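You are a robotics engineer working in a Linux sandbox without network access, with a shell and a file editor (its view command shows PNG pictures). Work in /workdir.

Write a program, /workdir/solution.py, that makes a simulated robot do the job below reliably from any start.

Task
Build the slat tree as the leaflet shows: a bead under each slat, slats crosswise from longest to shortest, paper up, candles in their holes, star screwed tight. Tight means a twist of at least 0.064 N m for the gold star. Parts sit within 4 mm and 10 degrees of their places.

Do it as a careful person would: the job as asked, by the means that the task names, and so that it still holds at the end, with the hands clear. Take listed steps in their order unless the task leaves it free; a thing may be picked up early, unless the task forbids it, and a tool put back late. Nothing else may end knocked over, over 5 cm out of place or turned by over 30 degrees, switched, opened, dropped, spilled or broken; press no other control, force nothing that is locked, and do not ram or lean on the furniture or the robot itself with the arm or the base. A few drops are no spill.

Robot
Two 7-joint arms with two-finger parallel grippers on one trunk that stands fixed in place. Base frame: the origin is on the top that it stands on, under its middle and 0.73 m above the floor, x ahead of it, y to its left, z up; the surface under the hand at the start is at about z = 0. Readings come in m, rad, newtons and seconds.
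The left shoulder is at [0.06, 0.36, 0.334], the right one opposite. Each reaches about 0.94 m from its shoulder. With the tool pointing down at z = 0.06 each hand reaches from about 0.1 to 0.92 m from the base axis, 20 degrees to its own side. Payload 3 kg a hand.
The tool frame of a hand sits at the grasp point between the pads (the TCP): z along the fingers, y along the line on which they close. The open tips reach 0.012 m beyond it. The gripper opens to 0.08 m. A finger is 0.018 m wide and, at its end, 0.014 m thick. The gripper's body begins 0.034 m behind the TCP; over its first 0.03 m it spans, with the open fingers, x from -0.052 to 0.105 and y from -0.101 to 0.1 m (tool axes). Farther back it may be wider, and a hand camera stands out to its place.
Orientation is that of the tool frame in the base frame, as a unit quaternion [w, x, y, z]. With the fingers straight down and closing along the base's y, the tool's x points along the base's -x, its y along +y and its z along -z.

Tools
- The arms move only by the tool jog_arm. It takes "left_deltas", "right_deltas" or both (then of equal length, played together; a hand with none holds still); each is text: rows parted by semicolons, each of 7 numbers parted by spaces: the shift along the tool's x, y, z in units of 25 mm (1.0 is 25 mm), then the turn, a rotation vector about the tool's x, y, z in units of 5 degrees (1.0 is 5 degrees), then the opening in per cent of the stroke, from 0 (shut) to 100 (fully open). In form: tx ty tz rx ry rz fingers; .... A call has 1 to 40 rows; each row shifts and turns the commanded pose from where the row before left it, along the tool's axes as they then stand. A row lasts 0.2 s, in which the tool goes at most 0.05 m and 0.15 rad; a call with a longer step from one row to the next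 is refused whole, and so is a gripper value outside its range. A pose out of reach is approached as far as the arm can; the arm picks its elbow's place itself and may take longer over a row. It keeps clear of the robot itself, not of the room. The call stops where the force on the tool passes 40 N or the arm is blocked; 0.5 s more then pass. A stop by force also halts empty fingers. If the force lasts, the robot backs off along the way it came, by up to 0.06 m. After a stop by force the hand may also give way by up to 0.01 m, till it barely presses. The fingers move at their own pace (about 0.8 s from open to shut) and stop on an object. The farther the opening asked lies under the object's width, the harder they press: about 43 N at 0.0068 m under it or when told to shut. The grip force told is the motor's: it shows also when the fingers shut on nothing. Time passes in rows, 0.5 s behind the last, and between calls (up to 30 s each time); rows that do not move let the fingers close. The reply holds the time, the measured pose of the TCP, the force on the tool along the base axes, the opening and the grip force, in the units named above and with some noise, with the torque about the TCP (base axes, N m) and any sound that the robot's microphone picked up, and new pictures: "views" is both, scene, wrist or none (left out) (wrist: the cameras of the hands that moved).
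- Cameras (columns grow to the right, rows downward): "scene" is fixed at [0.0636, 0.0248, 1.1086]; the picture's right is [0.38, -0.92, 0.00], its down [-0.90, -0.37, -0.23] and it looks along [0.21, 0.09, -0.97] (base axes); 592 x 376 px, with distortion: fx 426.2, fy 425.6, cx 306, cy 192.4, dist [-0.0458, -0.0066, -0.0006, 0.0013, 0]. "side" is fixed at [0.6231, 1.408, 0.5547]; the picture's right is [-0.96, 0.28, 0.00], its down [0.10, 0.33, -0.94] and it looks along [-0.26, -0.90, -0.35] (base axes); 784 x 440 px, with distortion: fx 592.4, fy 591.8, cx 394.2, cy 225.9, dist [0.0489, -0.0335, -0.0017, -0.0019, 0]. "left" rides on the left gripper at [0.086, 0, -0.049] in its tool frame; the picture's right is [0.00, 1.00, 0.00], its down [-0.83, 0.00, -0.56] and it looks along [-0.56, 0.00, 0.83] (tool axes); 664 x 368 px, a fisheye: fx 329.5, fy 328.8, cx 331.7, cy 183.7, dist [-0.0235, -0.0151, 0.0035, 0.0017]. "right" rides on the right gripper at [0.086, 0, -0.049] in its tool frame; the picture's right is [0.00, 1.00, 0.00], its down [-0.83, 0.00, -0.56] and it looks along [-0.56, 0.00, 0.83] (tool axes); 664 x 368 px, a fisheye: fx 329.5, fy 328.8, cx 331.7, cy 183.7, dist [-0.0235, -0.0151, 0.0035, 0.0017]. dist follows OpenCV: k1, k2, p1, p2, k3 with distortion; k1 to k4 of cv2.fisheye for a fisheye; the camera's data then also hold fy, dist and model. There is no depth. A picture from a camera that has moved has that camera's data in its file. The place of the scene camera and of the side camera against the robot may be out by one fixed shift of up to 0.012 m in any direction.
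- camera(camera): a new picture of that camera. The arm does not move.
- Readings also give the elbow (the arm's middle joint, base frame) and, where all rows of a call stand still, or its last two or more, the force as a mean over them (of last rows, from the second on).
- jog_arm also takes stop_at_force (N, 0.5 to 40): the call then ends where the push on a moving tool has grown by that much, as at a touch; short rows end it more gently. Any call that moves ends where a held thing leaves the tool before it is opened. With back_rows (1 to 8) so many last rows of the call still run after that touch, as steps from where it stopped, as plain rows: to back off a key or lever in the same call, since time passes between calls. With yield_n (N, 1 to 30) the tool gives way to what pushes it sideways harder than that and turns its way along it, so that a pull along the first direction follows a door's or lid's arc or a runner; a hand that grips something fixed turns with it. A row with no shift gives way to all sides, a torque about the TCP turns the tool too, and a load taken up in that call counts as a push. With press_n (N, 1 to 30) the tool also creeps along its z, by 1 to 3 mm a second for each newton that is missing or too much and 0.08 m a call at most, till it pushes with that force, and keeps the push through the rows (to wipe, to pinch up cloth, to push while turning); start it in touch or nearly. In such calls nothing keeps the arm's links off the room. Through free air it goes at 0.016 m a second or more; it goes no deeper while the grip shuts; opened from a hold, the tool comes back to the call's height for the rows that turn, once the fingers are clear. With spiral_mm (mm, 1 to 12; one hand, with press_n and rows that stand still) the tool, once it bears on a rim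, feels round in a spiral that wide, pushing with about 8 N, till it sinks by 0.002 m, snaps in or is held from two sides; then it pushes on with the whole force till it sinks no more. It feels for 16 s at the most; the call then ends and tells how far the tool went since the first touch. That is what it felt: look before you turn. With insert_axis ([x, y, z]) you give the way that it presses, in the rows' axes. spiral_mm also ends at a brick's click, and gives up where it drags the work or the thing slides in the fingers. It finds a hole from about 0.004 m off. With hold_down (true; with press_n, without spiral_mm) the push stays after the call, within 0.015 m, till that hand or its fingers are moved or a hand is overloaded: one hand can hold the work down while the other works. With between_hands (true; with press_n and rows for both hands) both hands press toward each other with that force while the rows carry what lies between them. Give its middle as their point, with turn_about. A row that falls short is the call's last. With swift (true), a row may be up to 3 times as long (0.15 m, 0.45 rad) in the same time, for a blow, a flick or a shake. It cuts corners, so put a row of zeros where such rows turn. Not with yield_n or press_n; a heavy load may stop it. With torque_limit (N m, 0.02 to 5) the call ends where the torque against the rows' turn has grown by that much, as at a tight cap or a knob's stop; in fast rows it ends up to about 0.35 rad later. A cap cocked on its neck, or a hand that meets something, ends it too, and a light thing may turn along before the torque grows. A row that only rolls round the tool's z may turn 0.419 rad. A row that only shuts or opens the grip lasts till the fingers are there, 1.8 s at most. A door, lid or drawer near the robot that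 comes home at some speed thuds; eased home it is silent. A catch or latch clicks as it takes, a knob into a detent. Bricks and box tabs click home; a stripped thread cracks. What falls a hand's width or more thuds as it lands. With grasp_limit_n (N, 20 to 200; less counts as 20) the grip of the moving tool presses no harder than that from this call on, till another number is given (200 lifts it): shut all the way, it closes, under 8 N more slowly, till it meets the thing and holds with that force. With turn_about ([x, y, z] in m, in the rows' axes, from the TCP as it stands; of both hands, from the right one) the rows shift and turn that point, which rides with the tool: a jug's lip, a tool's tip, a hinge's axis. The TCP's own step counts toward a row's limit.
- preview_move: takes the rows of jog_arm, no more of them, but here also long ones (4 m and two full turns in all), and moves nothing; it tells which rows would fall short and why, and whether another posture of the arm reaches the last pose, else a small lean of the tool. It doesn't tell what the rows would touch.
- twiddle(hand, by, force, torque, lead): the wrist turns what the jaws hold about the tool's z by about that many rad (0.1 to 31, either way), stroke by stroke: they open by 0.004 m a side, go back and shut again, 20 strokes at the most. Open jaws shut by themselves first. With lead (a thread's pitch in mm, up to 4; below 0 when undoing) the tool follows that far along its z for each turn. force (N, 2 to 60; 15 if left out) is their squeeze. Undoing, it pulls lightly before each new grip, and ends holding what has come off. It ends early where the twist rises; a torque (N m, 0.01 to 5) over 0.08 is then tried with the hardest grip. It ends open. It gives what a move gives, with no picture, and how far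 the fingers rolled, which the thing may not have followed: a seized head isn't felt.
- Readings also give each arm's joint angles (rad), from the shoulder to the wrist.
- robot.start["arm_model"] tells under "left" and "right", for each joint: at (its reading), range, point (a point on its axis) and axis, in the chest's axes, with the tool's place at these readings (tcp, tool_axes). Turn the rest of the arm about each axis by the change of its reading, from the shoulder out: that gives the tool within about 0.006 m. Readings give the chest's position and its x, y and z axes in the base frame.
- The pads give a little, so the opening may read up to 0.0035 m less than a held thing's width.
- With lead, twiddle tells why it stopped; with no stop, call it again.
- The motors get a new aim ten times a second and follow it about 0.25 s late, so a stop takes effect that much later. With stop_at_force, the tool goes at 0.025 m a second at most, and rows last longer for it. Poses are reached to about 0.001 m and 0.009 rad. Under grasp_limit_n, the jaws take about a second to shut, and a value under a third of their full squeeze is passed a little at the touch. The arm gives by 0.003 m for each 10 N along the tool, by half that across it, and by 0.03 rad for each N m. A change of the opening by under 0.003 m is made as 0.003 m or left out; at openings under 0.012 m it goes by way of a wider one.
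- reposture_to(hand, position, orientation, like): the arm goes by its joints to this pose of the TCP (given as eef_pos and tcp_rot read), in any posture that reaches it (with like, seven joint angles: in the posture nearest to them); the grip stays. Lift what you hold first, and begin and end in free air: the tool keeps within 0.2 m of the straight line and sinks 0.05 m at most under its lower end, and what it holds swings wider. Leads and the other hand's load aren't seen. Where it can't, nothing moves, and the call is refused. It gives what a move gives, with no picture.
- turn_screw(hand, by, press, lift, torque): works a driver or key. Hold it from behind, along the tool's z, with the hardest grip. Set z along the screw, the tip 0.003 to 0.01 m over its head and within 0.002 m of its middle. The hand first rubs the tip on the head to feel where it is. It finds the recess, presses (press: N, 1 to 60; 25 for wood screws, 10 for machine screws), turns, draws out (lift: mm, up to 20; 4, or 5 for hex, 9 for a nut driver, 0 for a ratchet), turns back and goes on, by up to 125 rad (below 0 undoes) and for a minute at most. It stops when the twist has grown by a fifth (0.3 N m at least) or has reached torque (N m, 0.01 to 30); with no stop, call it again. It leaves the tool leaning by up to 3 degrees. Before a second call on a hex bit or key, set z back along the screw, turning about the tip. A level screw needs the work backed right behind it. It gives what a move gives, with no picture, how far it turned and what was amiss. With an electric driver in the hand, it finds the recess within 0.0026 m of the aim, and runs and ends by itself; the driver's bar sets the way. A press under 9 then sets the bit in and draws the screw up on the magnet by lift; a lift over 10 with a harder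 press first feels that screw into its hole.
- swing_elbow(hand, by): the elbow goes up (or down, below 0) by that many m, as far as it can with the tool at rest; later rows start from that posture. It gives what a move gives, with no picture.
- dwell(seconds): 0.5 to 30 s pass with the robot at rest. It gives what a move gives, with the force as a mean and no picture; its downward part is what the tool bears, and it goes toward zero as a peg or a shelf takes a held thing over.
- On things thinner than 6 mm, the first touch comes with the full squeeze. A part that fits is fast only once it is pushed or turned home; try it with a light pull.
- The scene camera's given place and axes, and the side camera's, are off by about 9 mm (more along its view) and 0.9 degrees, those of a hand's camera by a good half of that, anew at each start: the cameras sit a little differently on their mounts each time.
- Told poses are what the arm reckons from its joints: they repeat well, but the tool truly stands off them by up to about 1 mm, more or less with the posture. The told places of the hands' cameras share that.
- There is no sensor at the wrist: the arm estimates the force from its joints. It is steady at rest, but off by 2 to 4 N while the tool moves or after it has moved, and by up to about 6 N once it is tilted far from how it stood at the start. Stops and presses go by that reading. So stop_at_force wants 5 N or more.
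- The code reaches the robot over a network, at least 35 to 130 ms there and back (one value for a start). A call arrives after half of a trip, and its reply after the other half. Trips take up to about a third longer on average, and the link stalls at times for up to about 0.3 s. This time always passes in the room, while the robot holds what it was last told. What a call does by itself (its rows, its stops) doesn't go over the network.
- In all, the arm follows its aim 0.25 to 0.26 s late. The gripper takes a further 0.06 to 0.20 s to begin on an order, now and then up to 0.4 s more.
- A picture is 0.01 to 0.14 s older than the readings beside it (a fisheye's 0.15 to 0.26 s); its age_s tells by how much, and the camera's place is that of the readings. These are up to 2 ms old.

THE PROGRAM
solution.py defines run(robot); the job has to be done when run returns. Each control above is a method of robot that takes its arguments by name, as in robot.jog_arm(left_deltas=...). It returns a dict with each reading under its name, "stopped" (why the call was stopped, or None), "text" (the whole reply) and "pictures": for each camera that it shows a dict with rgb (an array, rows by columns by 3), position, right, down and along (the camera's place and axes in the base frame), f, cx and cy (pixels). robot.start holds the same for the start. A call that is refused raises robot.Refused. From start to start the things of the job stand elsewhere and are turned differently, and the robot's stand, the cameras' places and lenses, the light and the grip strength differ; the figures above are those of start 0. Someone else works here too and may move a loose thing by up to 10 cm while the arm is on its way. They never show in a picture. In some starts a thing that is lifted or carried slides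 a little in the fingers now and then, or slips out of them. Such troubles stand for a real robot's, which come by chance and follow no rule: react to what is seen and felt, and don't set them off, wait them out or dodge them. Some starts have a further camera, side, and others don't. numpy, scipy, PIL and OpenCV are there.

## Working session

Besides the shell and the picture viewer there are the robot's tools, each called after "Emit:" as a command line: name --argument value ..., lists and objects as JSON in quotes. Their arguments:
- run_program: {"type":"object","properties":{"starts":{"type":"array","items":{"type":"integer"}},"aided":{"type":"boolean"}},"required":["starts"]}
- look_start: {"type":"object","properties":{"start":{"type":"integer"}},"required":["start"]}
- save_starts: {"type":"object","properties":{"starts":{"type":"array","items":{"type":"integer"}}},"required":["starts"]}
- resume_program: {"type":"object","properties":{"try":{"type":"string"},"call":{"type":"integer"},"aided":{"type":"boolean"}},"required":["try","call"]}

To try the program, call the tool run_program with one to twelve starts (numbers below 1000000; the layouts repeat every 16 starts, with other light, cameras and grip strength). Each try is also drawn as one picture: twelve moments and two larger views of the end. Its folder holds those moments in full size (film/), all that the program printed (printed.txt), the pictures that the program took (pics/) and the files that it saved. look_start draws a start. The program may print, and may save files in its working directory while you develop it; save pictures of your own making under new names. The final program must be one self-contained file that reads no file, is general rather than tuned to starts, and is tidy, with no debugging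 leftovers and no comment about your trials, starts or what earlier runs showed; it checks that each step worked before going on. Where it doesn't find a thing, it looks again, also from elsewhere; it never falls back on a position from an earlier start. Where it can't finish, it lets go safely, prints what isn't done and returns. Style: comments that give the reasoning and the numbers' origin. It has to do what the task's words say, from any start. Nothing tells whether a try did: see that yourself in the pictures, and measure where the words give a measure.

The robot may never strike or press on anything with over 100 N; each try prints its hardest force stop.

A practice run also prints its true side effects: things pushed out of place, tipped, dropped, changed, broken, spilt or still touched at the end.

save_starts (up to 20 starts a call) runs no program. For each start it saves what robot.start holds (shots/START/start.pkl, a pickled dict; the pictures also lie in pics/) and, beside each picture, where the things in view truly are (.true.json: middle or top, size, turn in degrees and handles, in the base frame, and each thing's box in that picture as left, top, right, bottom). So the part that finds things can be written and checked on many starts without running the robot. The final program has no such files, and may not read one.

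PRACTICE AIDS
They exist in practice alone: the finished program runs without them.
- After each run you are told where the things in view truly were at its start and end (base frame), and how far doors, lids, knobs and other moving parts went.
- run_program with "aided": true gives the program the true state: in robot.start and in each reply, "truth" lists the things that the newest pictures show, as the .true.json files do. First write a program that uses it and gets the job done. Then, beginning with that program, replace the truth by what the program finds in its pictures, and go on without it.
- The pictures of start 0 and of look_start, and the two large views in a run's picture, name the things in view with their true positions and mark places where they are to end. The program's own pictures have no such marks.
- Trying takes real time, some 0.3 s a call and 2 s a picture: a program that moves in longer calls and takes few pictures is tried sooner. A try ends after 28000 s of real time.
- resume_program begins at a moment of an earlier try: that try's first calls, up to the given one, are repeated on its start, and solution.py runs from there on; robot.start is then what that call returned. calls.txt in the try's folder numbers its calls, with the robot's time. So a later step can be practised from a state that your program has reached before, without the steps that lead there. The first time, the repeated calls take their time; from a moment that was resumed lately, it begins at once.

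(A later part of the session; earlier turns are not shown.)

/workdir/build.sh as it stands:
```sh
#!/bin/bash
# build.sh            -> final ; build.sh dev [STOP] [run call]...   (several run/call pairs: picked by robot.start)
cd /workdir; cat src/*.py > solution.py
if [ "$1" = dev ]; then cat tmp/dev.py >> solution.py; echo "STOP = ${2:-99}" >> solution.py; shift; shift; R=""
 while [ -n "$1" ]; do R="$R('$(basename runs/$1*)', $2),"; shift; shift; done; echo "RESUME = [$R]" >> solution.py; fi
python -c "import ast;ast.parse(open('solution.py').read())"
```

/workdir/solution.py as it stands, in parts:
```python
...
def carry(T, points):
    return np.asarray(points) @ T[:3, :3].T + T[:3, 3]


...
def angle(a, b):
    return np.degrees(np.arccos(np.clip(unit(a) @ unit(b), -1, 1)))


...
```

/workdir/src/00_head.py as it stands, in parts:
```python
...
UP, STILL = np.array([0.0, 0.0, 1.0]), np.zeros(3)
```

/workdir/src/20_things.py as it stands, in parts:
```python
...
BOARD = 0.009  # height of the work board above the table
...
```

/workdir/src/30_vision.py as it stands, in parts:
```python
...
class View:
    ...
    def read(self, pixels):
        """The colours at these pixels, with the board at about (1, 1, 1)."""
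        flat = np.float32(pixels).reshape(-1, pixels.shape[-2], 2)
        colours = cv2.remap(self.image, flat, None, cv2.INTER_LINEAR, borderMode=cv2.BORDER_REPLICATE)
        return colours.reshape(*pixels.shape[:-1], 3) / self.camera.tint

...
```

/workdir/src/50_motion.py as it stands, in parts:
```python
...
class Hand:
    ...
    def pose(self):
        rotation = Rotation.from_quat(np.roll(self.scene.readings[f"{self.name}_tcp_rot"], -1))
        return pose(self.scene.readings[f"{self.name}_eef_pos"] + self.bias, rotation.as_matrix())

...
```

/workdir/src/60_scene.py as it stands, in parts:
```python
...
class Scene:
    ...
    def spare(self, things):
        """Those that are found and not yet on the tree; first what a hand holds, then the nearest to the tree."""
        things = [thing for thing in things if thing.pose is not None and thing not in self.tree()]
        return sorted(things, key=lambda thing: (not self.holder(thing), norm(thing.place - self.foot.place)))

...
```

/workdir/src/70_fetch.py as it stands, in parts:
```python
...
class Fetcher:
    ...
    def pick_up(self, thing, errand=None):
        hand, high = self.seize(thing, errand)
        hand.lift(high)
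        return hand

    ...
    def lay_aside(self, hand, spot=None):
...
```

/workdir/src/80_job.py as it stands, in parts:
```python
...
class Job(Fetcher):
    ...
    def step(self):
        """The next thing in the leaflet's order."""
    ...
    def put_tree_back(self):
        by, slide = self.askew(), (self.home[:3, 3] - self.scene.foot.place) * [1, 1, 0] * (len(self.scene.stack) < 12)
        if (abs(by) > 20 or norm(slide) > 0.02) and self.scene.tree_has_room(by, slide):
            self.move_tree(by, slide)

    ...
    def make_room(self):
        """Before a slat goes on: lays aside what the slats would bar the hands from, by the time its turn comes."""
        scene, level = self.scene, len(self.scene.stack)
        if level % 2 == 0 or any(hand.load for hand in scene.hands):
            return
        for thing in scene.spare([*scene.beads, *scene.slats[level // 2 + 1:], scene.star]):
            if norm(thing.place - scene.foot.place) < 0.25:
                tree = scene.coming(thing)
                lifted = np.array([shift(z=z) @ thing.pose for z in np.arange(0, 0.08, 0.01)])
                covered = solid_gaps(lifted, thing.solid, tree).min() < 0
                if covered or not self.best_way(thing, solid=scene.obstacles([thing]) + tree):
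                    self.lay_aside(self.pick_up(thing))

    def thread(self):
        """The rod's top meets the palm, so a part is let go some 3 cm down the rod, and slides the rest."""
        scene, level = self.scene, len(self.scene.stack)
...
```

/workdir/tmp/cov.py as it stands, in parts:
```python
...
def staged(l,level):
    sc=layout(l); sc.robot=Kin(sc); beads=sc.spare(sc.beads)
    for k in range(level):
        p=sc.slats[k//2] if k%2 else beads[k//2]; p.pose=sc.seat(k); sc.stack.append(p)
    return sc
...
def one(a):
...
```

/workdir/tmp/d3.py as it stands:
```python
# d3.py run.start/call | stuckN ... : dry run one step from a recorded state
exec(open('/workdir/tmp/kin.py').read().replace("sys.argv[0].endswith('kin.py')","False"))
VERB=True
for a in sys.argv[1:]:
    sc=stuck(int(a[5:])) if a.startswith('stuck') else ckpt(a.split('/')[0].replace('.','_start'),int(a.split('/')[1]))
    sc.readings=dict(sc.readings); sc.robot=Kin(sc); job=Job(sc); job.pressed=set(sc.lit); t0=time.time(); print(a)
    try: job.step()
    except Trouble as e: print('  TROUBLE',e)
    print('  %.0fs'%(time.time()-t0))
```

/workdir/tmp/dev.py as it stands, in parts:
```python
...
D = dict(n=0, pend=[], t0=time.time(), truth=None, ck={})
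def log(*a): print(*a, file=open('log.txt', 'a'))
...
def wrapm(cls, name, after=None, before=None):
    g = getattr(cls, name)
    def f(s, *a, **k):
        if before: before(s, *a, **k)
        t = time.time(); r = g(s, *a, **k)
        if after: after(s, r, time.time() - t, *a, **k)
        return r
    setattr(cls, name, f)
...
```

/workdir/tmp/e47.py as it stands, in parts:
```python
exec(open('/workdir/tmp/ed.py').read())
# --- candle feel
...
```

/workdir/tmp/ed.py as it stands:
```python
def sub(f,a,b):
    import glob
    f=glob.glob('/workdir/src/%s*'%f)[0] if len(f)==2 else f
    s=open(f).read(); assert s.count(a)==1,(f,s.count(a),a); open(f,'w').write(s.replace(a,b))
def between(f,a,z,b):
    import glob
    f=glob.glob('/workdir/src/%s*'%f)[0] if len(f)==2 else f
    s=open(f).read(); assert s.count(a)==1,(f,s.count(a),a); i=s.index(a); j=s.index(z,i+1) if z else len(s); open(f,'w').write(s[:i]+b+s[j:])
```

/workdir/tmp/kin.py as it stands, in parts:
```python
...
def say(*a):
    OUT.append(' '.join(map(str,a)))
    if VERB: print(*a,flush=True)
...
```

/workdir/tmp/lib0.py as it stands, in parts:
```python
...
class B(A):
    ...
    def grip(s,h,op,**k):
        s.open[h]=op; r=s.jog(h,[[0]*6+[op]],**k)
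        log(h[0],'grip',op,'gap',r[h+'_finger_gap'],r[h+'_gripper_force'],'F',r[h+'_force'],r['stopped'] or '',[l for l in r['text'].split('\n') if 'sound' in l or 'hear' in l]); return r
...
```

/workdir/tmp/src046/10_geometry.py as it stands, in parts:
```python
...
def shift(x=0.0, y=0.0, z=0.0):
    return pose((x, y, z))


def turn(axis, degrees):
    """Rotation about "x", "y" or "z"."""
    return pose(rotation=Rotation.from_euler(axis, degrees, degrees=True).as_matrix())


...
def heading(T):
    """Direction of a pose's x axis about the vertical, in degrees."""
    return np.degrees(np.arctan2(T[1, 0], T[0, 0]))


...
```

```bash
cd /workdir && cat tmp/kinx.py; cat tmp/kall.sh; sed -i "s/swivel/move_tree/g" tmp/kinx.py; cat > tmp/cov2.py <<'E'
# full dry step with a trapped thing: cov2.py layout level r yaw [kind]
exec(open('/workdir/tmp/cov.py').read().split("def one(a)")[0])
VERB=True
l,level,r,yaw=int(sys.argv[1]),int(sys.argv[2]),float(sys.argv[3]),float(sys.argv[4]); kind=sys.argv[5] if len(sys.argv)>5 else 'bead'
sc=staged(l,level); job=Job(sc)
b={'bead':lambda:sc.spare(sc.beads)[0],'star':lambda:sc.star,'slat':lambda:sc.slats[level//2]}[kind]()
b.pose=pose(sc.foot.place*[1,1,0]+BOARD*UP)@turn('z',yaw)@shift(r,0,0)@turn('z',90)@b.rests[0]
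t0=time.time()
for i in range(2):
    say('STEP',len(sc.stack),sc.foot.place*1000,heading(sc.foot.pose))
    try: job.step()
    except Trouble as e: print('  TROUBLE',e)
print('  %.0fs'%(time.time()-t0),sc.foot.place*1000,heading(sc.foot.pose))
E
python tmp/cov2.py 9 3 .11 270; python tmp/d3.py 045.328/61; cat tmp/cov9.txt
```

```text
Job.tree_hangs=lambda s,h:True
Scene.find_foot=lambda *a:None
Scene.place_tree=lambda *a:None
def find_star(s,views):
    s.scene.star.pose=pose(carry(s.scene.foot.pose,(0,0,s.star_height()-.003)))@turn('z',heading(s.scene.star.pose))
Job.find_star=find_star
def turn_home(s,h): h.spin(25,s.scene.star.place,rate=2,press_n=1); return True
Job.turn_home=turn_home
Job.tipped=lambda s,slat,socket,view:slat.pose@turn('y',np.sign(socket[0])*2)
def _press(g,s,h,slat,socket,seated): g(s,h,slat,socket,seated); return 0
wrapm(Job,'press_candle',_press)
def _feel(g,s,h,slat,socket): a,b=h.grip,slat.pose; g(s,h,slat,socket); h.grip,slat.pose=a,b; h.follow()
wrapm(Job,'feel_candle',_feel)
wrapm(Job,'swivel',lambda g,s,by:(say('  == swivel %.0f at %d'%(by,len(s.scene.lit))),g(s,by))[1])
#!/bin/bash
cd /workdir; export OMP_NUM_THREADS=1 OPENBLAS_NUM_THREADS=1
o=""; L=""; for a in "$@"; do case $a in -*) o="$o $a";; *) L="$L $a";; esac; done
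echo ${L:-$(seq 0 15)} | tr ' ' '\n' | xargs -P2 -n1 python tmp/kin.py $o
STEP 3 [359.06 280.25  10.05] -0.09681385263033912
045.328/61
  take bead r lean 0 cost 0.0
  19sTraceback (most recent call last):
  File "/workdir/tmp/cov2.py", line 11, in <module>
    try: job.step()
         ~~~~~~~~^^
  File "<string>", line 1858, in step
  File "<string>", line 1982, in make_room
  File "<string>", line 1636, in pick_up
  File "<string>", line 1621, in seize
  File "<string>", line 1945, in unblock
  File "<string>", line 36, in <lambda>
TypeError: <lambda>() takes 3 positional arguments but 4 were given
```

```bash
cd /workdir && sed -i '$d' tmp/kinx.py && cat >> tmp/kinx.py <<'E'
wrapm(Job,'move_tree',lambda g,s,by,slide=STILL:(say('  == swivel %.0f at %d/%d'%(by,len(s.scene.stack),len(s.scene.lit)),slide*1000),g(s,by,slide))[1])
E
python tmp/cov2.py 9 3 .11 270; python tmp/d3.py 045.328/117; cat tmp/cov9.txt
```

```text
STEP 3 [359.06 280.25  10.05] -0.09681385263033912
  == swivel 45 at 3/0 [0. 0. 0.]
  take foot r lean 0 cost 0.0
  take bead r lean 0 cost 0.0
  == laid bead [-250.11 -269.89    7.48]
  take 200 mm slat l lean 16 cost 1.0
  == swivel -45 at 4/0 [0. 0. 0.]
  take foot r lean 0 cost 0.0
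STEP 4 [359.06 280.25   9.  ] -0.09681385263034645
  take bead r lean 15 cost 2.6
  44s [359.06 280.25   9.  ] -0.09681385263034645
045.328/117
  == swivel 0 at 1/0 [35.69 18.06  0.  ]
  take foot r lean 0 cost 0.0
  take bead r lean 15 cost 1.6
  == laid bead [-279.9  -270.1     7.51]
  take 230 mm slat l lean 0 cost 0.0
   SHORT left 1mm set_fingers [0.34 0.29 0.2 ]
  == swivel 0 at 2/0 [-35.69 -18.06   0.  ]
  take foot r lean 0 cost 0.0
  90s
```

```bash
cd /workdir && cat > tmp/e47b.py <<'E'
exec(open('/workdir/tmp/ed.py').read())
sub('80','''                    self.lay_aside(self.pick_up(thing))

    def thread''','''                    self.lay_aside(self.pick_up(thing))
                    self.put_tree_back()

    def thread''')
E
python tmp/e47b.py; grep -n "STEP" runs/045_start328/log.txt | head -5; grep -n "STEP 12 [34]" runs/045_start321/log.txt runs/045_start333/log.txt; ./build.sh dev 3 045_start328 117; cat tmp/cov9.txt
```

```text
129:STEP 0 0 call 61 t=131 real 559 cpu 71
212:STEP 0 0 call 99 t=246 real 925 cpu 203
241:STEP 1 0 call 117 t=306 real 1078 cpu 266
315:STEP 1 0 call 148 t=389 real 1317 cpu 387
389:STEP 1 0 call 178 t=470 real 1555 cpu 511
runs/045_start321/log.txt:794:STEP 12 3 call 481 t=911 real 1874 cpu 207
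runs/045_start321/log.txt:868:STEP 12 4 call 529 t=981 real 2111 cpu 218
runs/045_start333/log.txt:673:STEP 12 3 call 409 t=707 real 1765 cpu 126
runs/045_start333/log.txt:747:STEP 12 4 call 457 t=776 real 2002 cpu 132
```

Emit:
resume_program --try "045_start328" --call 117 --aided true

```text
start 328: the program ran to its end; ended at 488 s after 84 calls; force stops 0; side effects: none; picture: runs/047_start328/film.png
truly, at the start (base frame, m): red spacer bead middle [0.212, 0.229, 0.017], turned -138.0 degrees; longest tree slat middle [0.324, 0.55, 0.015], turned -90.0 degrees; red spacer bead middle [0.214, 0.105, 0.017], turned 51.0 degrees; extra long tree slat middle [0.137, 0.578, 0.015], turned 76.0 degrees; red spacer bead middle [0.299, 0.147, 0.017], turned 107.0 degrees; long tree slat middle [0.389, 0.54, 0.015], turned -90.0 degrees; red spacer bead middle [0.222, -0.102, 0.017], turned -6.0 degrees; medium tree slat middle [0.259, 0.52, 0.015], turned -90.0 degrees; red spacer bead middle [0.285, -0.167, 0.013], turned -42.0 degrees; short tree slat middle [0.468, 0.026, 0.015], turned 17.0 degrees; red spacer bead middle [0.224, 0.162, 0.017], turned 91.0 degrees; shortest tree slat middle [0.511, 0.568, 0.015], turned 33.0 degrees; wooden peg candle middle [0.354, 0.12, 0.034], turned -90.0 degrees; wooden peg candle middle [0.354, 0.078, 0.034], turned -90.0 degrees; wooden peg candle middle [0.354, 0.036, 0.034], turned -90.0 degrees; wooden peg candle middle [0.354, -0.006, 0.034], turned -90.0 degrees
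truly, at the end (base frame, m): red spacer bead middle [0.192, -0.006, 0.017], turned 163.0 degrees; longest tree slat middle [0.308, 0.28, 0.066], turned 92.0 degrees; red spacer bead middle [0.214, 0.105, 0.017], turned 51.0 degrees; extra long tree slat middle [0.137, 0.578, 0.015], turned 76.0 degrees; red spacer bead middle [0.309, 0.281, 0.052], turned -16.0 degrees; long tree slat middle [0.389, 0.54, 0.015], turned -90.0 degrees; red spacer bead middle [0.222, -0.102, 0.017], turned -6.0 degrees; medium tree slat middle [0.259, 0.52, 0.015], turned -90.0 degrees; red spacer bead middle [0.285, -0.167, 0.013], turned -42.0 degrees; short tree slat middle [0.468, 0.026, 0.015], turned 17.0 degrees; red spacer bead middle [0.308, 0.28, 0.079], turned 51.0 degrees; shortest tree slat middle [0.511, 0.568, 0.015], turned 33.0 degrees; wooden peg candle middle [0.354, 0.12, 0.034], turned -90.0 degrees; wooden peg candle middle [0.354, 0.078, 0.034], turned -90.0 degrees; wooden peg candle middle [0.354, 0.036, 0.034], turned -90.0 degrees; wooden peg candle middle [0.354, -0.006, 0.034], turned -90.0 degrees
```

```bash
cd /workdir && cut -c1-190 runs/047_start328/log.txt | grep -v "way bead" | head -120; cat tmp/cov9.txt
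```

```text
RESUME ('045_start328', 117) 0.0
STEP 1 0 call 117 t=306 real 261 cpu 1
  == Job.unblock
  == swivel 0 [35.7 18.1  0. ]
   #118 jog_ r t=334 [354.3 278.5 244.3] F [ 2.2  0.  -0.2] Tz -0.13 gap 74.1  
   #119 repo r t=335 [308.9 281.1 304.3] F [ 0.5 -0.2 -1. ] Tz 0.07 gap 74.1  
   #120 jog_ r t=336 [308.2 280.6 304.4] F [-1.  -0.3  0.9] Tz 0.03 gap 74.1  
       off [-0.2 -0.   0.1] 0.3 roll 1
   #122 camera right
     tree 1 0.90/0.83 [308.9 281.    9. ] h-0.3 tilt 0.02 
   #123 jog_ r t=340 [309.3 280.  206.8] F [ 1.2 -0.1 -0.3] Tz 0.06 gap 74.1  
       off [-0.2  0.2 -0.5] 0.2 roll 31
   #124 jog_ r t=342 [309.  280.1 206.7] F [ 0.3  1.4 -1.1] Tz 0.08 gap 12.0  
   #125 jog_ r t=345 [345.1 298.2 206.9] F [ 1.1  1.5 -6.4] Tz 0.21 gap 12.0  
       off [0.4 0.  0.2] 0.1 roll 28
   #126 jog_ r t=346 [345.2 298.2 207.1] F [ 0.2  0.9 -0.2] Tz 0.01 gap 24.9  
   #127 jog_ r t=349 [344.6 297.5 267.4] F [ 1.   0.  -0.2] Tz 0.01 gap 24.9 stop_=20  
       off [-0.6 -0.7  0.3] 0.1 roll 28
   #129 camera right
     placed 0.92/0.89 0.92/0.89 0.93/0.88 [344.9 298.8   9. ] h-1.2 true ['0', '-14']
   #130 jog_ r t=353 [344.6 297.6 267. ] F [ 1.  -0.3 -0.3] Tz 0.03 gap 42.9  
   #131 repo r t=355 [305.4 205.3 309.5] F [1.6 1.9 1.1] Tz 0.12 gap 42.9  
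   #132 repo r t=357 [192.7 213.7 199.9] F [ 0.9 -1.1 -0.1] Tz -0.05 gap 42.9  
   #133 repo r t=358 [214.8 311.8  83.9] F [ 1.9 -0.9  1.4] Tz 0.04 gap 42.9  
   #135 camera right
     fit bead True 0.98/1.00 [214.3 312.2  17.2] h-22.8 ERR [0.3 1.2 0.2] tilt 1/0
   #136 jog_ r t=360 [215.3 311.   83.6] F [0.8 0.1 1.2] Tz 0.02 gap 42.9  
       off [ 0.4 -0.2  0.2] 0.2 roll -10
   #137 jog_ r t=366 [215.  311.7  24.2] F [-0.3 -1.3  1.8] Tz 0.04 gap 42.9 stop_=10  
       off [0.1 0.5 0.8] 0.3 roll -11
   #138 jog_ r t=367 [215.  311.7  24.3] F [-0.3 -1.3  2. ] Tz 0.02 gap 29.1  
   #139 jog_ r t=368 [215.8 310.7  83.8] F [ 2.6 -0.1  1.5] Tz -0.08 gap 29.1  
       off [ 0.9 -0.5  0.4] 0.2 roll -10
  == lay_aside
   #140 repo r t=372 [192.6 213.4 200.3] F [ 1.7 -0.1  0. ] Tz 0.04 gap 29.1  
   #141 repo r t=375 [204.5  16.   80.1] F [-0.6  0.  -1. ] Tz -0.02 gap 29.1  
   #142 jog_ r t=377 [206.9  15.3  28.6] F [ 0.1  0.8 -0.6] Tz 0.08 gap 29.1 stop_=6  
       off [ 1.1  0.4 -0.6] 0.1 roll 53
   #143 jog_ r t=378 [206.9  15.3  28.6] F [-0.2  0.6 -0.7] Tz 0.06 gap 42.9  
   #144 jog_ r t=380 [205.8  14.6  79. ] F [ 1.2 -0.6  0. ] Tz -0.30 gap 42.9  
       off [-0.  -0.3 -0.2] 0.1 roll 55
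  == swivel -0.4924224514515174 [-35.9 -17.8   0. ]
   #145 jog_ r t=381 [206.1  14.8  79.6] F [ 2.1 -0.9  0. ] Tz -0.35 gap 74.1  
   #146 repo r t=383 [305.  206.9 323.9] F [1.3 0.2 1. ] Tz 0.03 gap 74.1  
   #147 repo r t=384 [344.7 299.  304. ] F [2.4 0.5 1.4] Tz 0.06 gap 74.1  
   #148 jog_ r t=386 [344.7 298.4 304.1] F [ 0.  -0.1  1.3] Tz 0.10 gap 74.1  
       off [ 0.5 -0.1  0.1] 0.1 roll 2
   #150 camera right
     tree 1 0.90/0.83 [344.9 298.8   8.9] h-1.0 tilt 0.03 
   #151 jog_ r t=389 [344.4 297.7 206.9] F [ 0.1  0.7 -1.3] Tz 0.00 gap 74.1  
       off [-1.1  0.  -0.4] 0.4 roll 28
   #152 jog_ r t=391 [344.7 297.5 207. ] F [ 0.6 -0.9 -0.7] Tz 0.06 gap 12.0  
   #153 jog_ r t=394 [308.4 279.6 207.2] F [ 0.7 -0.2 -5.6] Tz 0.11 gap 12.0  
       off [-0.4 -0.1  0.2] 0.5 roll 31
   #154 jog_ r t=396 [308.4 279.7 207.5] F [2.4 0.2 1.5] Tz -0.03 gap 24.9  
   #155 jog_ r t=398 [308.6 279.3 267.5] F [ 1.2 -1.5  1.3] Tz -0.12 gap 24.9 stop_=20  
       off [ 0.2 -0.4  0. ] 0.2 roll 30
   #157 camera right
     placed 0.89/0.88 0.89/0.88 0.89/0.88 [308.4 281.4   8.9] h-2.7 true ['0', '-14']
     way star 1.3s right cost 15.7 grasp 3.0 lean 13 yaw -157
     way 140 mm slat 3.9s left cost 14.1 grasp 1.0 lean 15 yaw 90
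     way 230 mm slat 10.9s left cost 6.4 grasp 1.6 lean 15 yaw 90
   #158 repo r t=415 [ 499.5 -321.9  560.8] F [0.6 1.4 1.8] Tz 0.06 gap 24.9  
   #159 repo r t=417 [ 399.8 -329.5  540.2] F [1.  0.1 0.7] Tz 0.10 gap 24.9  
   #160 jog_ l t=418 [-239.7  740.1  419.7] F [ 1.6 -0.9 -1.1] Tz 0.08 gap 42.9  
   #161 repo l t=420 [  5.9 698.4 400.4] F [ 0.   0.3 -0.8] Tz 0.01 gap 42.9  
   #162 repo l t=422 [324.4 576.1  84.1] F [ 0.1 -1.6  0. ] Tz 0.08 gap 42.9  
   #164 camera left
     fit 230 mm slat True 0.96/0.69 [323.4 551.   15.9] h89.9 ERR [-0.6  1.   0.9] tilt 0/0 yaw -0.1
   #165 jog_ l t=424 [324.1 576.2  84.5] F [ 0.3 -2.1 -0.2] Tz 0.06 gap 42.9  
       off [ 0.  -0.5 -0.3] 0.4 roll -72
   #166 jog_ l t=430 [323.9 578.5  24.8] F [ 1.1 -2.4  1.3] Tz 0.08 gap 42.9 stop_=10  
       off [-0.2  1.8  0. ] 0.5 roll -65
   #167 jog_ l t=431 [323.9 578.4  24.7] F [ 1.  -2.4  1.6] Tz 0.09 gap 29.1  
   #168 jog_ l t=433 [323.5 576.   84.4] F [ 0.2 -1.  -3.3] Tz -0.01 gap 29.1  
       off [-0.6 -0.7 -0.4] 0.2 roll -73
   #169 repo l t=435 [400.7 322.1 401.1] F [ 0.7 -1.1 -1. ] Tz -0.06 gap 29.1  
   #170 repo l t=437 [306.7 254.7 248.3] F [ 1.6 -1.6  0.3] Tz 0.06 gap 29.1  
   #171 jog_ l t=438 [352.1 251.5 248.2] F [-0.9 -0.8 -2.3] Tz 0.00 gap 29.1  
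       off [ 0.4 -1.2 -0. ] 0.1 roll 2
   #173 camera left
     fit 230 mm slat True 0.98/0.46 [352.6 279.8 239.9] h-92.6 ERR [-0.4 -0.2  0.9] tilt 0/1 yaw -0.6
     tree 1 0.91/0.46 [308.2 280.3   8.8] h-2.7 tilt 0.01 held-rod(tool) [ 1.4 44.4  0.4] grip [24.8  0.3 15.3]
   #174 jog_ l t=441 [307.8 252.4 247.2] F [ 2.3 -0.6 -2.6] Tz 0.11 gap 29.1  
       off [0.5 0.4 0. ] 0.3 roll -0
   #175 jog_ l t=445 [307.3 252.5 197.6] F [ 0.7 -0.6 -1.4] Tz 0.19 gap 29.1 stop_=6  
       off [-0.   0.5  0.4] 0.4 roll -3
   #176 jog_ l t=446 [307.4 252.5 197.5] F [ 1.6 -1.  -1. ] Tz 0.23 gap 43.2  thud
   #177 jog_ l t=448 [352.5 250.  247.3] F [ 1.8 -4.3 -1. ] Tz 0.08 gap 43.2  
       off [0.2 0.1 0.2] 0.4 roll 2
   #179 camera left
     tree 1 0.90/0.44 [308.3 280.2   8.9] h-2.7 tilt 0.00 
     fit 230 mm slat True 0.91/0.71 [308.2 280.5  66. ] h-88.2 ERR [0.2 0.5 0. ] tilt 1/0 yaw -0.2
STEP 2 0 call 179 t=449 real 481 cpu 48
   #180 repo l t=454 [139.2 693.3 400.5] F [ 1.5 -2.4 -0.3] Tz 0.03 gap 43.2  
   #181 repo l t=456 [-240.3  739.9  420.2] F [ 1.1 -1.4 -0.2] Tz 0.13 gap 43.2  
   #182 jog_ r t=458 [ 399.7 -329.5  540.2] F [-0.5  0.9  1.3] Tz 0.12 gap 42.9  
   #183 repo r t=462 [225.  164.3 199.5] F [0.7 0.3 2.1] Tz 0.22 gap 42.9  
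   #184 repo r t=463 [225.1 164.3  82.2] F [-1.1  1.1  0.1] Tz 0.17 gap 42.9  
   #186 camera right
     fit bead True 0.98/1.00 [224.  163.7  16.3] h175.7 ERR [-0.   1.7 -0.7] tilt 3/0
   #187 jog_ r t=465 [225.8 162.9  82.4] F [-0.9 -0.3  0.9] Tz 0.06 gap 42.9  
       off [ 0.  -0.5  0.6] 0.2 roll 91
   #188 jog_ r t=471 [226.5 163.2  22.1] F [ 1.  -1.1  0.8] Tz -0.02 gap 42.9 stop_=10  
       off [ 0.7 -0.2  0.3] 0.2 roll 95
   #189 jog_ r t=472 [226.5 163.3  22.2] F [ 1.4 -1.   0.7] Tz -0.01 gap 29.1  
   #190 jog_ r t=473 [225.8 162.8  81.8] F [ 3.4 -0.6  1.5] Tz -0.05 gap 29.1  
       off [ 0.  -0.6 -0. ] 0.4 roll 91
   #191 repo r t=475 [274.4 187.2 265.8] F [ 2.7 -0.1  1.2] Tz 0.07 gap 29.1  
   #192 repo r t=476 [310.2 280.5 245.2] F [1.3 0.2 0.8] Tz 0.16 gap 29.1  
   #193 jog_ r t=478 [308.8 235.1 244.8] F [-1.1 -0.5 -0.1] Tz 0.05 gap 29.1  
       off [ 0.7 -0.4 -0.2] 0.2 roll 119
   #195 camera right
     fit bead True 0.87/0.88 [305.  236.7 240.9] h130.5 ERR [-1.   0.7  1.9] tilt 1/0
     tree 1 0.91/0.62 [308.3 281.3   9.5] h-2.8 tilt 0.03 held-rod(tool) [  1.1 -44.9  -0.1] grip [3.2 0.  4.6]
   #196 jog_ r t=480 [312.1 280.5 243.6] F [2.8 0.7 1.2] Tz 0.16 gap 29.1  
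       off [0.  0.4 0.3] 0.4 roll 119
   #197 jog_ r t=484 [310.8 280.1 192.5] F [1.2 0.8 0.3] Tz 0.12 gap 29.1 stop_=6  
       off [-1.3 -0.  -0.8] 0.2 roll 120
   #198 jog_ r t=485 [310.9 280.  192.1] F [1.1 1.  0.4] Tz 0.11 gap 43.2  thud
layout 9 level 6 foot [359. 280.  10.] 314s
   0.076 4 x 4 x 4 x x 4 x 4 x 4 x 4 x x 4 x
   0.095 4 t . t t t t t 4 4 . . t t t t 4 t
   0.115 4 . . . t t . t 4 4 . . . t t t . .
   0.135 4 . . . . . . t 4 4 . . . . x t . .
layout 9 level 10 foot [359. 280.  10.] 391s
   0.076 4 x 4 x 4 x x 4 x 4 x 4 x 4 x x 4 x
   0.095 4 4 4 t t t t 4 4 4 t . 4 t t 4 4 4
   0.115 4 . . . t t . t 4 4 . . . t t t . .
   0.135 4 . . . . . . t 4 4 . . . . x t . .
```

View /workdir/runs/047_start328/film.png

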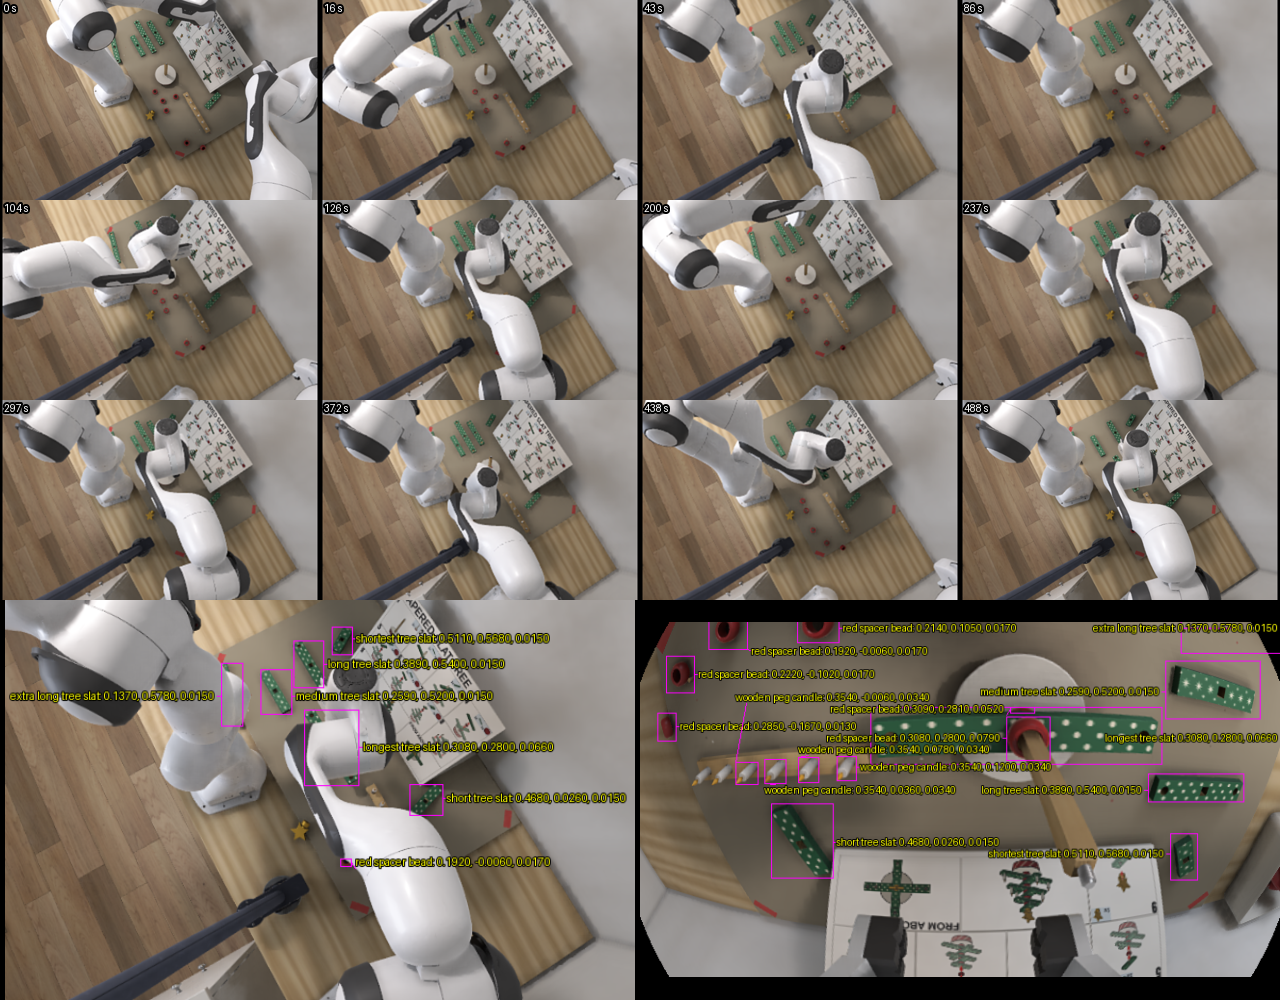

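```bash
cd /workdir && ./build.sh dev 18 045_start321 481 && cat >> solution.py <<'E'
def _force(s, r, dt, hand, slat, socket):
    D['forced'] = D.get('forced', 0) + 1
    if D['forced'] <= 2:
        off = carry(turn('z', heading(hand.pose)), (0.0026, 0, 0)); hand.grip = pose(hand.pose[:3, :3].T @ off) @ hand.grip; log('  FORCED')
wrapm(Job, 'feel_candle', _force)
def _pres(s, *a):
    h = next((h for h in s.scene.hands if h.load), None)
    if h and not D.get('laid'): D['laid'] = 1; log('  FORCED LAY', angle(h.grip[:3, 2], -UP)); s.lay_aside(h)
wrapm(Job, 'present', before=_pres)
E
```

```text
(no output)
```

Emit:
resume_program --try "045_start321" --call 481 --aided true

```text
start 321: the program ran to its end; ended at 1371 s after 254 calls; force stops 0; side effects: st candle3 is still touched; picture: runs/048_start321/film.png
truly, at the start (base frame, m): red spacer bead middle [0.339, -0.104, 0.017], turned -111.0 degrees; longest tree slat middle [0.374, 0.55, 0.015], turned -90.0 degrees; red spacer bead middle [0.446, -0.081, 0.017], turned 14.0 degrees; extra long tree slat middle [0.23, 0.497, 0.015], turned -85.0 degrees; red spacer bead middle [0.258, -0.166, 0.014], turned -37.0 degrees; long tree slat middle [0.439, 0.54, 0.015], turned -90.0 degrees; red spacer bead middle [0.209, -0.006, 0.017], turned -136.0 degrees; medium tree slat middle [0.309, 0.52, 0.015], turned -90.0 degrees; red spacer bead middle [0.206, 0.085, 0.017], turned 97.0 degrees; short tree slat middle [0.478, 0.159, 0.015], turned 64.0 degrees; red spacer bead middle [0.284, 0.086, 0.017], turned -31.0 degrees; shortest tree slat middle [0.572, 0.535, 0.015], turned -158.0 degrees; wooden peg candle middle [0.404, 0.12, 0.034], turned -90.0 degrees; wooden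 peg candle middle [0.404, 0.078, 0.034], turned -90.0 degrees; wooden peg candle middle [0.404, 0.036, 0.034], turned -90.0 degrees; wooden peg candle middle [0.404, -0.006, 0.034], turned -90.0 degrees
truly, at the end (base frame, m): red spacer bead middle [0.36, 0.28, 0.16], turned -16.0 degrees; longest tree slat middle [0.36, 0.28, 0.066], turned -65.0 degrees; red spacer bead middle [0.36, 0.281, 0.133], turned 18.0 degrees; extra long tree slat middle [0.36, 0.28, 0.093], turned -155.0 degrees; red spacer bead middle [0.36, 0.281, 0.187], turned 164.0 degrees; long tree slat middle [0.36, 0.28, 0.12], turned -65.0 degrees; red spacer bead middle [0.359, 0.28, 0.079], turned 167.0 degrees; medium tree slat middle [0.36, 0.28, 0.146], turned -155.0 degrees; red spacer bead middle [0.36, 0.28, 0.106], turned 73.0 degrees; short tree slat middle [0.36, 0.28, 0.173], turned 116.0 degrees; red spacer bead middle [0.36, 0.28, 0.052], turned -47.0 degrees; shortest tree slat middle [0.36, 0.28, 0.2], turned 25.0 degrees; wooden peg candle middle [0.404, 0.188, 0.086], turned -41.0 degrees; wooden peg candle middle [0.317, 0.373, 0.086], turned 75.0 degrees; wooden peg candle middle [0.282, 0.243, 0.117], turned 75.0 degrees; wooden peg candle middle [-0.239, 0.74, 0.409], turned -168.0 degrees
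Looking again: the candle's hole is out of the left hand's reach
Looking again: there is no room to lay the candle down
Looking again: there is no room to lay the candle down
Looking again: there is no room to lay the candle down
Looking again: there is no room to lay the candle down
Looking again: there is no room to lay the candle down
Looking again: there is no room to lay the candle down
Looking again: there is no room to lay the candle down
Not done: 3 candles aren't in their holes; the star isn't screwed tight
```

```bash
cd /workdir && cut -c1-200 runs/048_start321/log.txt | grep -v "^       off" | head -90; grep -n "STEP" runs/048_start321/log.txt
```

```text
RESUME ('045_start321', 481) 0.09999999999990905
STEP 12 3 call 481 t=911 real 1136 cpu 2
     way candle 4.0s left cost 4.5 grasp 0.0 lean 23 yaw -148
     way candle 3.9s left cost 4.5 grasp 0.0 lean 23 yaw -148
   #482 repo r t=921 [245.  147.4 199.7] F [ 0.4  1.3 -0.3] Tz -0.10 gap 23.8  
   #483 repo r t=924 [ 499.4 -321.3  559.9] F [ 0.7  0.8 -1.2] Tz -0.03 gap 23.8  
   #484 repo r t=925 [ 399.7 -329.9  540.7] F [ 0.6  0.1 -1.1] Tz -0.07 gap 23.8  
   #485 repo l t=929 [310.5 594.6 400.9] F [-1.5 -1.3 -0.8] Tz 0.02 gap 24.0  
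   #486 repo l t=932 [405.2  -4.  123.9] F [-1.4  0.1  0.7] Tz 0.05 gap 24.0  
   #487 repo l t=932 [405.4  -3.7 104.2] F [-0.8 -0.5  0.2] Tz -0.01 gap 24.0  
   #489 camera left
     fit candle True 0.97/0.77 [406.8  -3.8   9.5] h90.1 ERR [1.8 1.5 0. ] tilt 3/0
   #490 jog_ l t=934 [407.3  -4.9 105.3] F [ 0.4 -1.7 -0.2] Tz 0.02 gap 24.0  
   #491 jog_ l t=940 [407.3  -5.2  46.1] F [-0.1 -0.4  0.1] Tz 0.08 gap 24.0 stop_=10  
   #492 jog_ l t=941 [407.3  -5.2  46.1] F [-0.1 -0.5  0.2] Tz 0.07 gap 10.0  
   #493 jog_ l t=942 [407.   -3.9 106. ] F [-0.4 -1.  -1.9] Tz -0.02 gap 10.0  
   #494 repo l t=944 [538.6 284.  419.8] F [ 0.5 -2.  -2.7] Tz 0.06 gap 10.0  
   #495 repo l t=946 [438.7 319.  153.8] F [ 0.8 -1.6 -0.2] Tz -0.10 gap 10.0  
   #497 camera left
     fit candle True 0.94/0.74 [435. 318. 117.] h85.6 ERR [-1.7 -0.7 -0.5] tilt 2/1
     tree 1 0.75/0.19 [360.8 281.3  10.1] h25.2 tilt 0.11 held-rod(tool) [ 77.2  -1.1 -30.8] grip [10.5 -0.3 35.4]
   #498 jog_ l t=948 [443.4 312.5 144.4] F [-0.8 -1.8 -0.8] Tz -0.03 gap 10.0  
   #499 jog_ l t=949 [443.8 312.6 133.4] F [-1.2 -2.   2.1] Tz -0.06 gap 10.0  
   #501 camera left
     fit 200 mm slat True 0.97/0.43 [360.  280.7  93.9] h25.6 ERR [-0.   0.7  0.9] tilt 2/2 yaw 0.6
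   #502 jog_ l t=951 [443.9 312.4 143.8] F [-0.6 -0.7 -1. ] Tz -0.09 gap 10.0  
     felt foot [-0.7  0.3  0.5] hole [-0.4  0.1 -1.4]
  FORCED
   #503 jog_ l t=952 [438.7 317.5 141.6] F [ 0.5 -2.6  0.1] Tz -0.15 gap 10.0  
   #504 jog_ l t=955 [440.2 317.4 125.5] F [ 0.7 -4.   4.1] Tz -0.06 gap 10.0 stop_=12 STOP stopped in row 13 (left hand): the force on the tool changed by as much as was asked; the commanded pose now
   #505 jog_ l t=956 [438.3 317.5 125.6] F [ 0.9 -1.5  3.6] Tz -0.08 gap 10.0  
   #507 camera left
     fit 200 mm slat True 0.97/0.46 [359.9 280.8  93.9] h25.5 ERR [-0.1  0.8 -0.1] tilt 7/8 yaw 0.5
     pressed 9.7
   #508 jog_ l t=959 [437.8 318.3 152.8] F [-0.2 -0.4 -0.1] Tz -0.11 gap 10.0  
   #510 camera left
     fit candle True 0.94/0.69 [432.3 316.3 116.2] h85.4 ERR [-2.7 -0.8 -0.3] tilt 0/3
     tree 1 0.84/0.19 [361.6 281.5   9.9] h25.1 tilt 0.01 held-rod(tool) [ 72.9  -1.1 -29.7] grip [ 8.6 -0.  35.6]
   #511 repo r t=961 [ 399.7 -330.   560.3] F [ 0.8 -0.1 -0.9] Tz -0.13 gap 23.8  
   #512 repo r t=965 [497.7 179.4 205.6] F [ 2.   0.1 -2.1] Tz 0.18 gap 23.8  
   #514 camera right
     tree 2 0.83/0.71 [360.7 281.3   9.8] h25.3 tilt 0.00 held-rod(tool) [ 74.   -0.8 -30.2] grip [ 8.9  0.  35.4]
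   #515 repo r t=970 [ 399.7 -329.9  539.8] F [ 1.5 -0.4 -1.3] Tz -0.19 gap 23.8  
   #516 repo l t=971 [441.  320.1 154.4] F [-0.5 -1.7 -0.7] Tz -0.09 gap 10.0  
   #517 jog_ l t=972 [440.2 326.8 141.5] F [-0.7 -1.4 -1. ] Tz -0.04 gap 10.0  
   #518 jog_ l t=973 [440.1 326.5 131. ] F [ 0.5 -1.5  2.7] Tz -0.02 gap 10.0  
   #520 camera left
     fit 200 mm slat True 0.90/0.44 [359.8 281.1  93.6] h25.4 ERR [-0.2  1.1  0.6] tilt 2/3 yaw -0.6
   #521 jog_ l t=975 [439.9 326.3 141.7] F [-0.2 -2.2 -2.1] Tz -0.14 gap 10.0  
     felt foot [1.9 0.3 1.4] hole [-0.5 -0.   0.7]
  FORCED
   #522 jog_ l t=976 [438.8 318.2 138.9] F [ 0.5 -0.8 -1.5] Tz -0.06 gap 10.0  
   #523 jog_ l t=979 [441.1 318.2 124.2] F [ 1.9 -2.7  3.5] Tz 0.01 gap 10.0 stop_=12 STOP stopped in row 12 (left hand): the force on the tool changed by as much as was asked; the commanded pose now 
   #524 jog_ l t=979 [438.5 317.7 124.8] F [ 1.3 -1.   2.9] Tz 0.00 gap 10.0  
   #526 camera left
     fit 200 mm slat True 0.97/0.44 [359.7 280.6  93.4] h25.5 ERR [-0.3  0.6 -0.6] tilt 7/8 yaw -0.5
     pressed 10.3
   #527 jog_ l t=982 [438.  318.1 151.2] F [ 0.7 -2.1 -0.7] Tz -0.08 gap 10.0  
   #529 camera left
     fit candle True 0.91/0.67 [431.9 315.6 115.7] h85.4 ERR [-0.2  0.8 -0. ] tilt 7/6
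     tree 1 0.85/0.18 [361.7 281.4  10. ] h25.3 tilt 0.03 held-rod(tool) [ 73.1  -0.9 -27.2] grip [ 6.6  0.1 34.9]
   #530 repo r t=987 [496.5 178.2 204.9] F [ 2.  -0.4 -1.3] Tz 0.22 gap 23.8  
   #532 camera right
     tree 2 0.85/0.71 [360.9 281.2   9.9] h25.3 tilt 0.03 held-rod(tool) [ 76.6  -0.7 -28.4] grip [ 8.6  0.1 32. ]
   #533 repo r t=992 [ 400.  -330.2  540.3] F [ 1.3  0.5 -1.3] Tz -0.11 gap 23.8  
  TROUBLE the candle's hole is out of the left hand's reach
   #534 repo l t=997 [349.  480.7 343. ] F [ 0.9 -2.3 -1. ] Tz -0.01 gap 10.0  
   #536 camera left
   #537 repo l t=1001 [312.3 387.6 330.5] F [ 1.  -0.3 -1.1] Tz -0.01 gap 10.0  
   #539 camera left
   #540 repo l t=1004 [357.9 456.7 342.1] F [-0.1 -1.8 -2.3] Tz 0.00 gap 10.0  
   #542 camera left
   #543 repo l t=1010 [327.1 489.2 344. ] F [-1.1 -2.3  1.1] Tz -0.06 gap 10.0  
   #545 camera left
   #546 repo l t=1016 [-240.1  739.2  420.1] F [ 1.4 -1.8 -0.8] Tz -0.01 gap 10.0  
   #547 repo r t=1017 [ 499.6 -321.3  560.9] F [ 1.2  0.1 -1.1] Tz -0.07 gap 23.8  
   #548 repo r t=1020 [348.9  81.4 343. ] F [ 1.8 -0.8 -0.6] Tz -0.10 gap 23.8  
   #550 camera right
   #551 repo r t=1027 [345.1 174.9 329.8] F [ 1.1  0.3 -1.6] Tz 0.03 gap 23.8  
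   #553 camera right
   #554 repo r t=1031 [364.4  94.  341.6] F [-1.2  0.2 -1.4] Tz -0.04 gap 23.8  
   #556 camera right
   #557 repo r t=1036 [327.3  73.1 343.9] F [ 2.5 -0.2 -2.3] Tz -0.22 gap 23.8  
   #559 camera right
     tree 8 0.82/0.97 [359.3 281.4  10.1] h25.4 tilt 0.03 held-rod(tool) [-722.1  190.3    1.5] grip [ 8.6  0.7 32.1]
     fit rack True 0.65/4.35 [404.5  15.5   9. ] h89.8 
     fit star True 0.96/6.00 [276.2  10.8  20.9] h-45.1 
     fit candle True 0.82/2.85 [403.2 -89.4   8.6] h88.4 ERR [  -0.8 -277.4  -52.9] tilt 0/1
     fit candle True 0.80/3.26 [402.8 -47.4   9. ] h89.2 ERR [  -0.7 -235.4  -52.5] tilt 1/1
  surveyed 75s missing [] 12 3
2:STEP 12 3 call 481 t=911 real 1136 cpu 2
108:STEP 12 3 call 559 t=1037 real 1477 cpu 21
139:STEP 12 3 call 588 t=1092 real 1565 cpu 28
169:STEP 12 3 call 617 t=1147 real 1650 cpu 35
199:STEP 12 3 call 646 t=1202 real 1730 cpu 42
229:STEP 12 3 call 675 t=1254 real 1812 cpu 50
259:STEP 12 3 call 704 t=1308 real 1893 cpu 56
289:STEP 12 3 call 733 t=1362 real 1976 cpu 64
```

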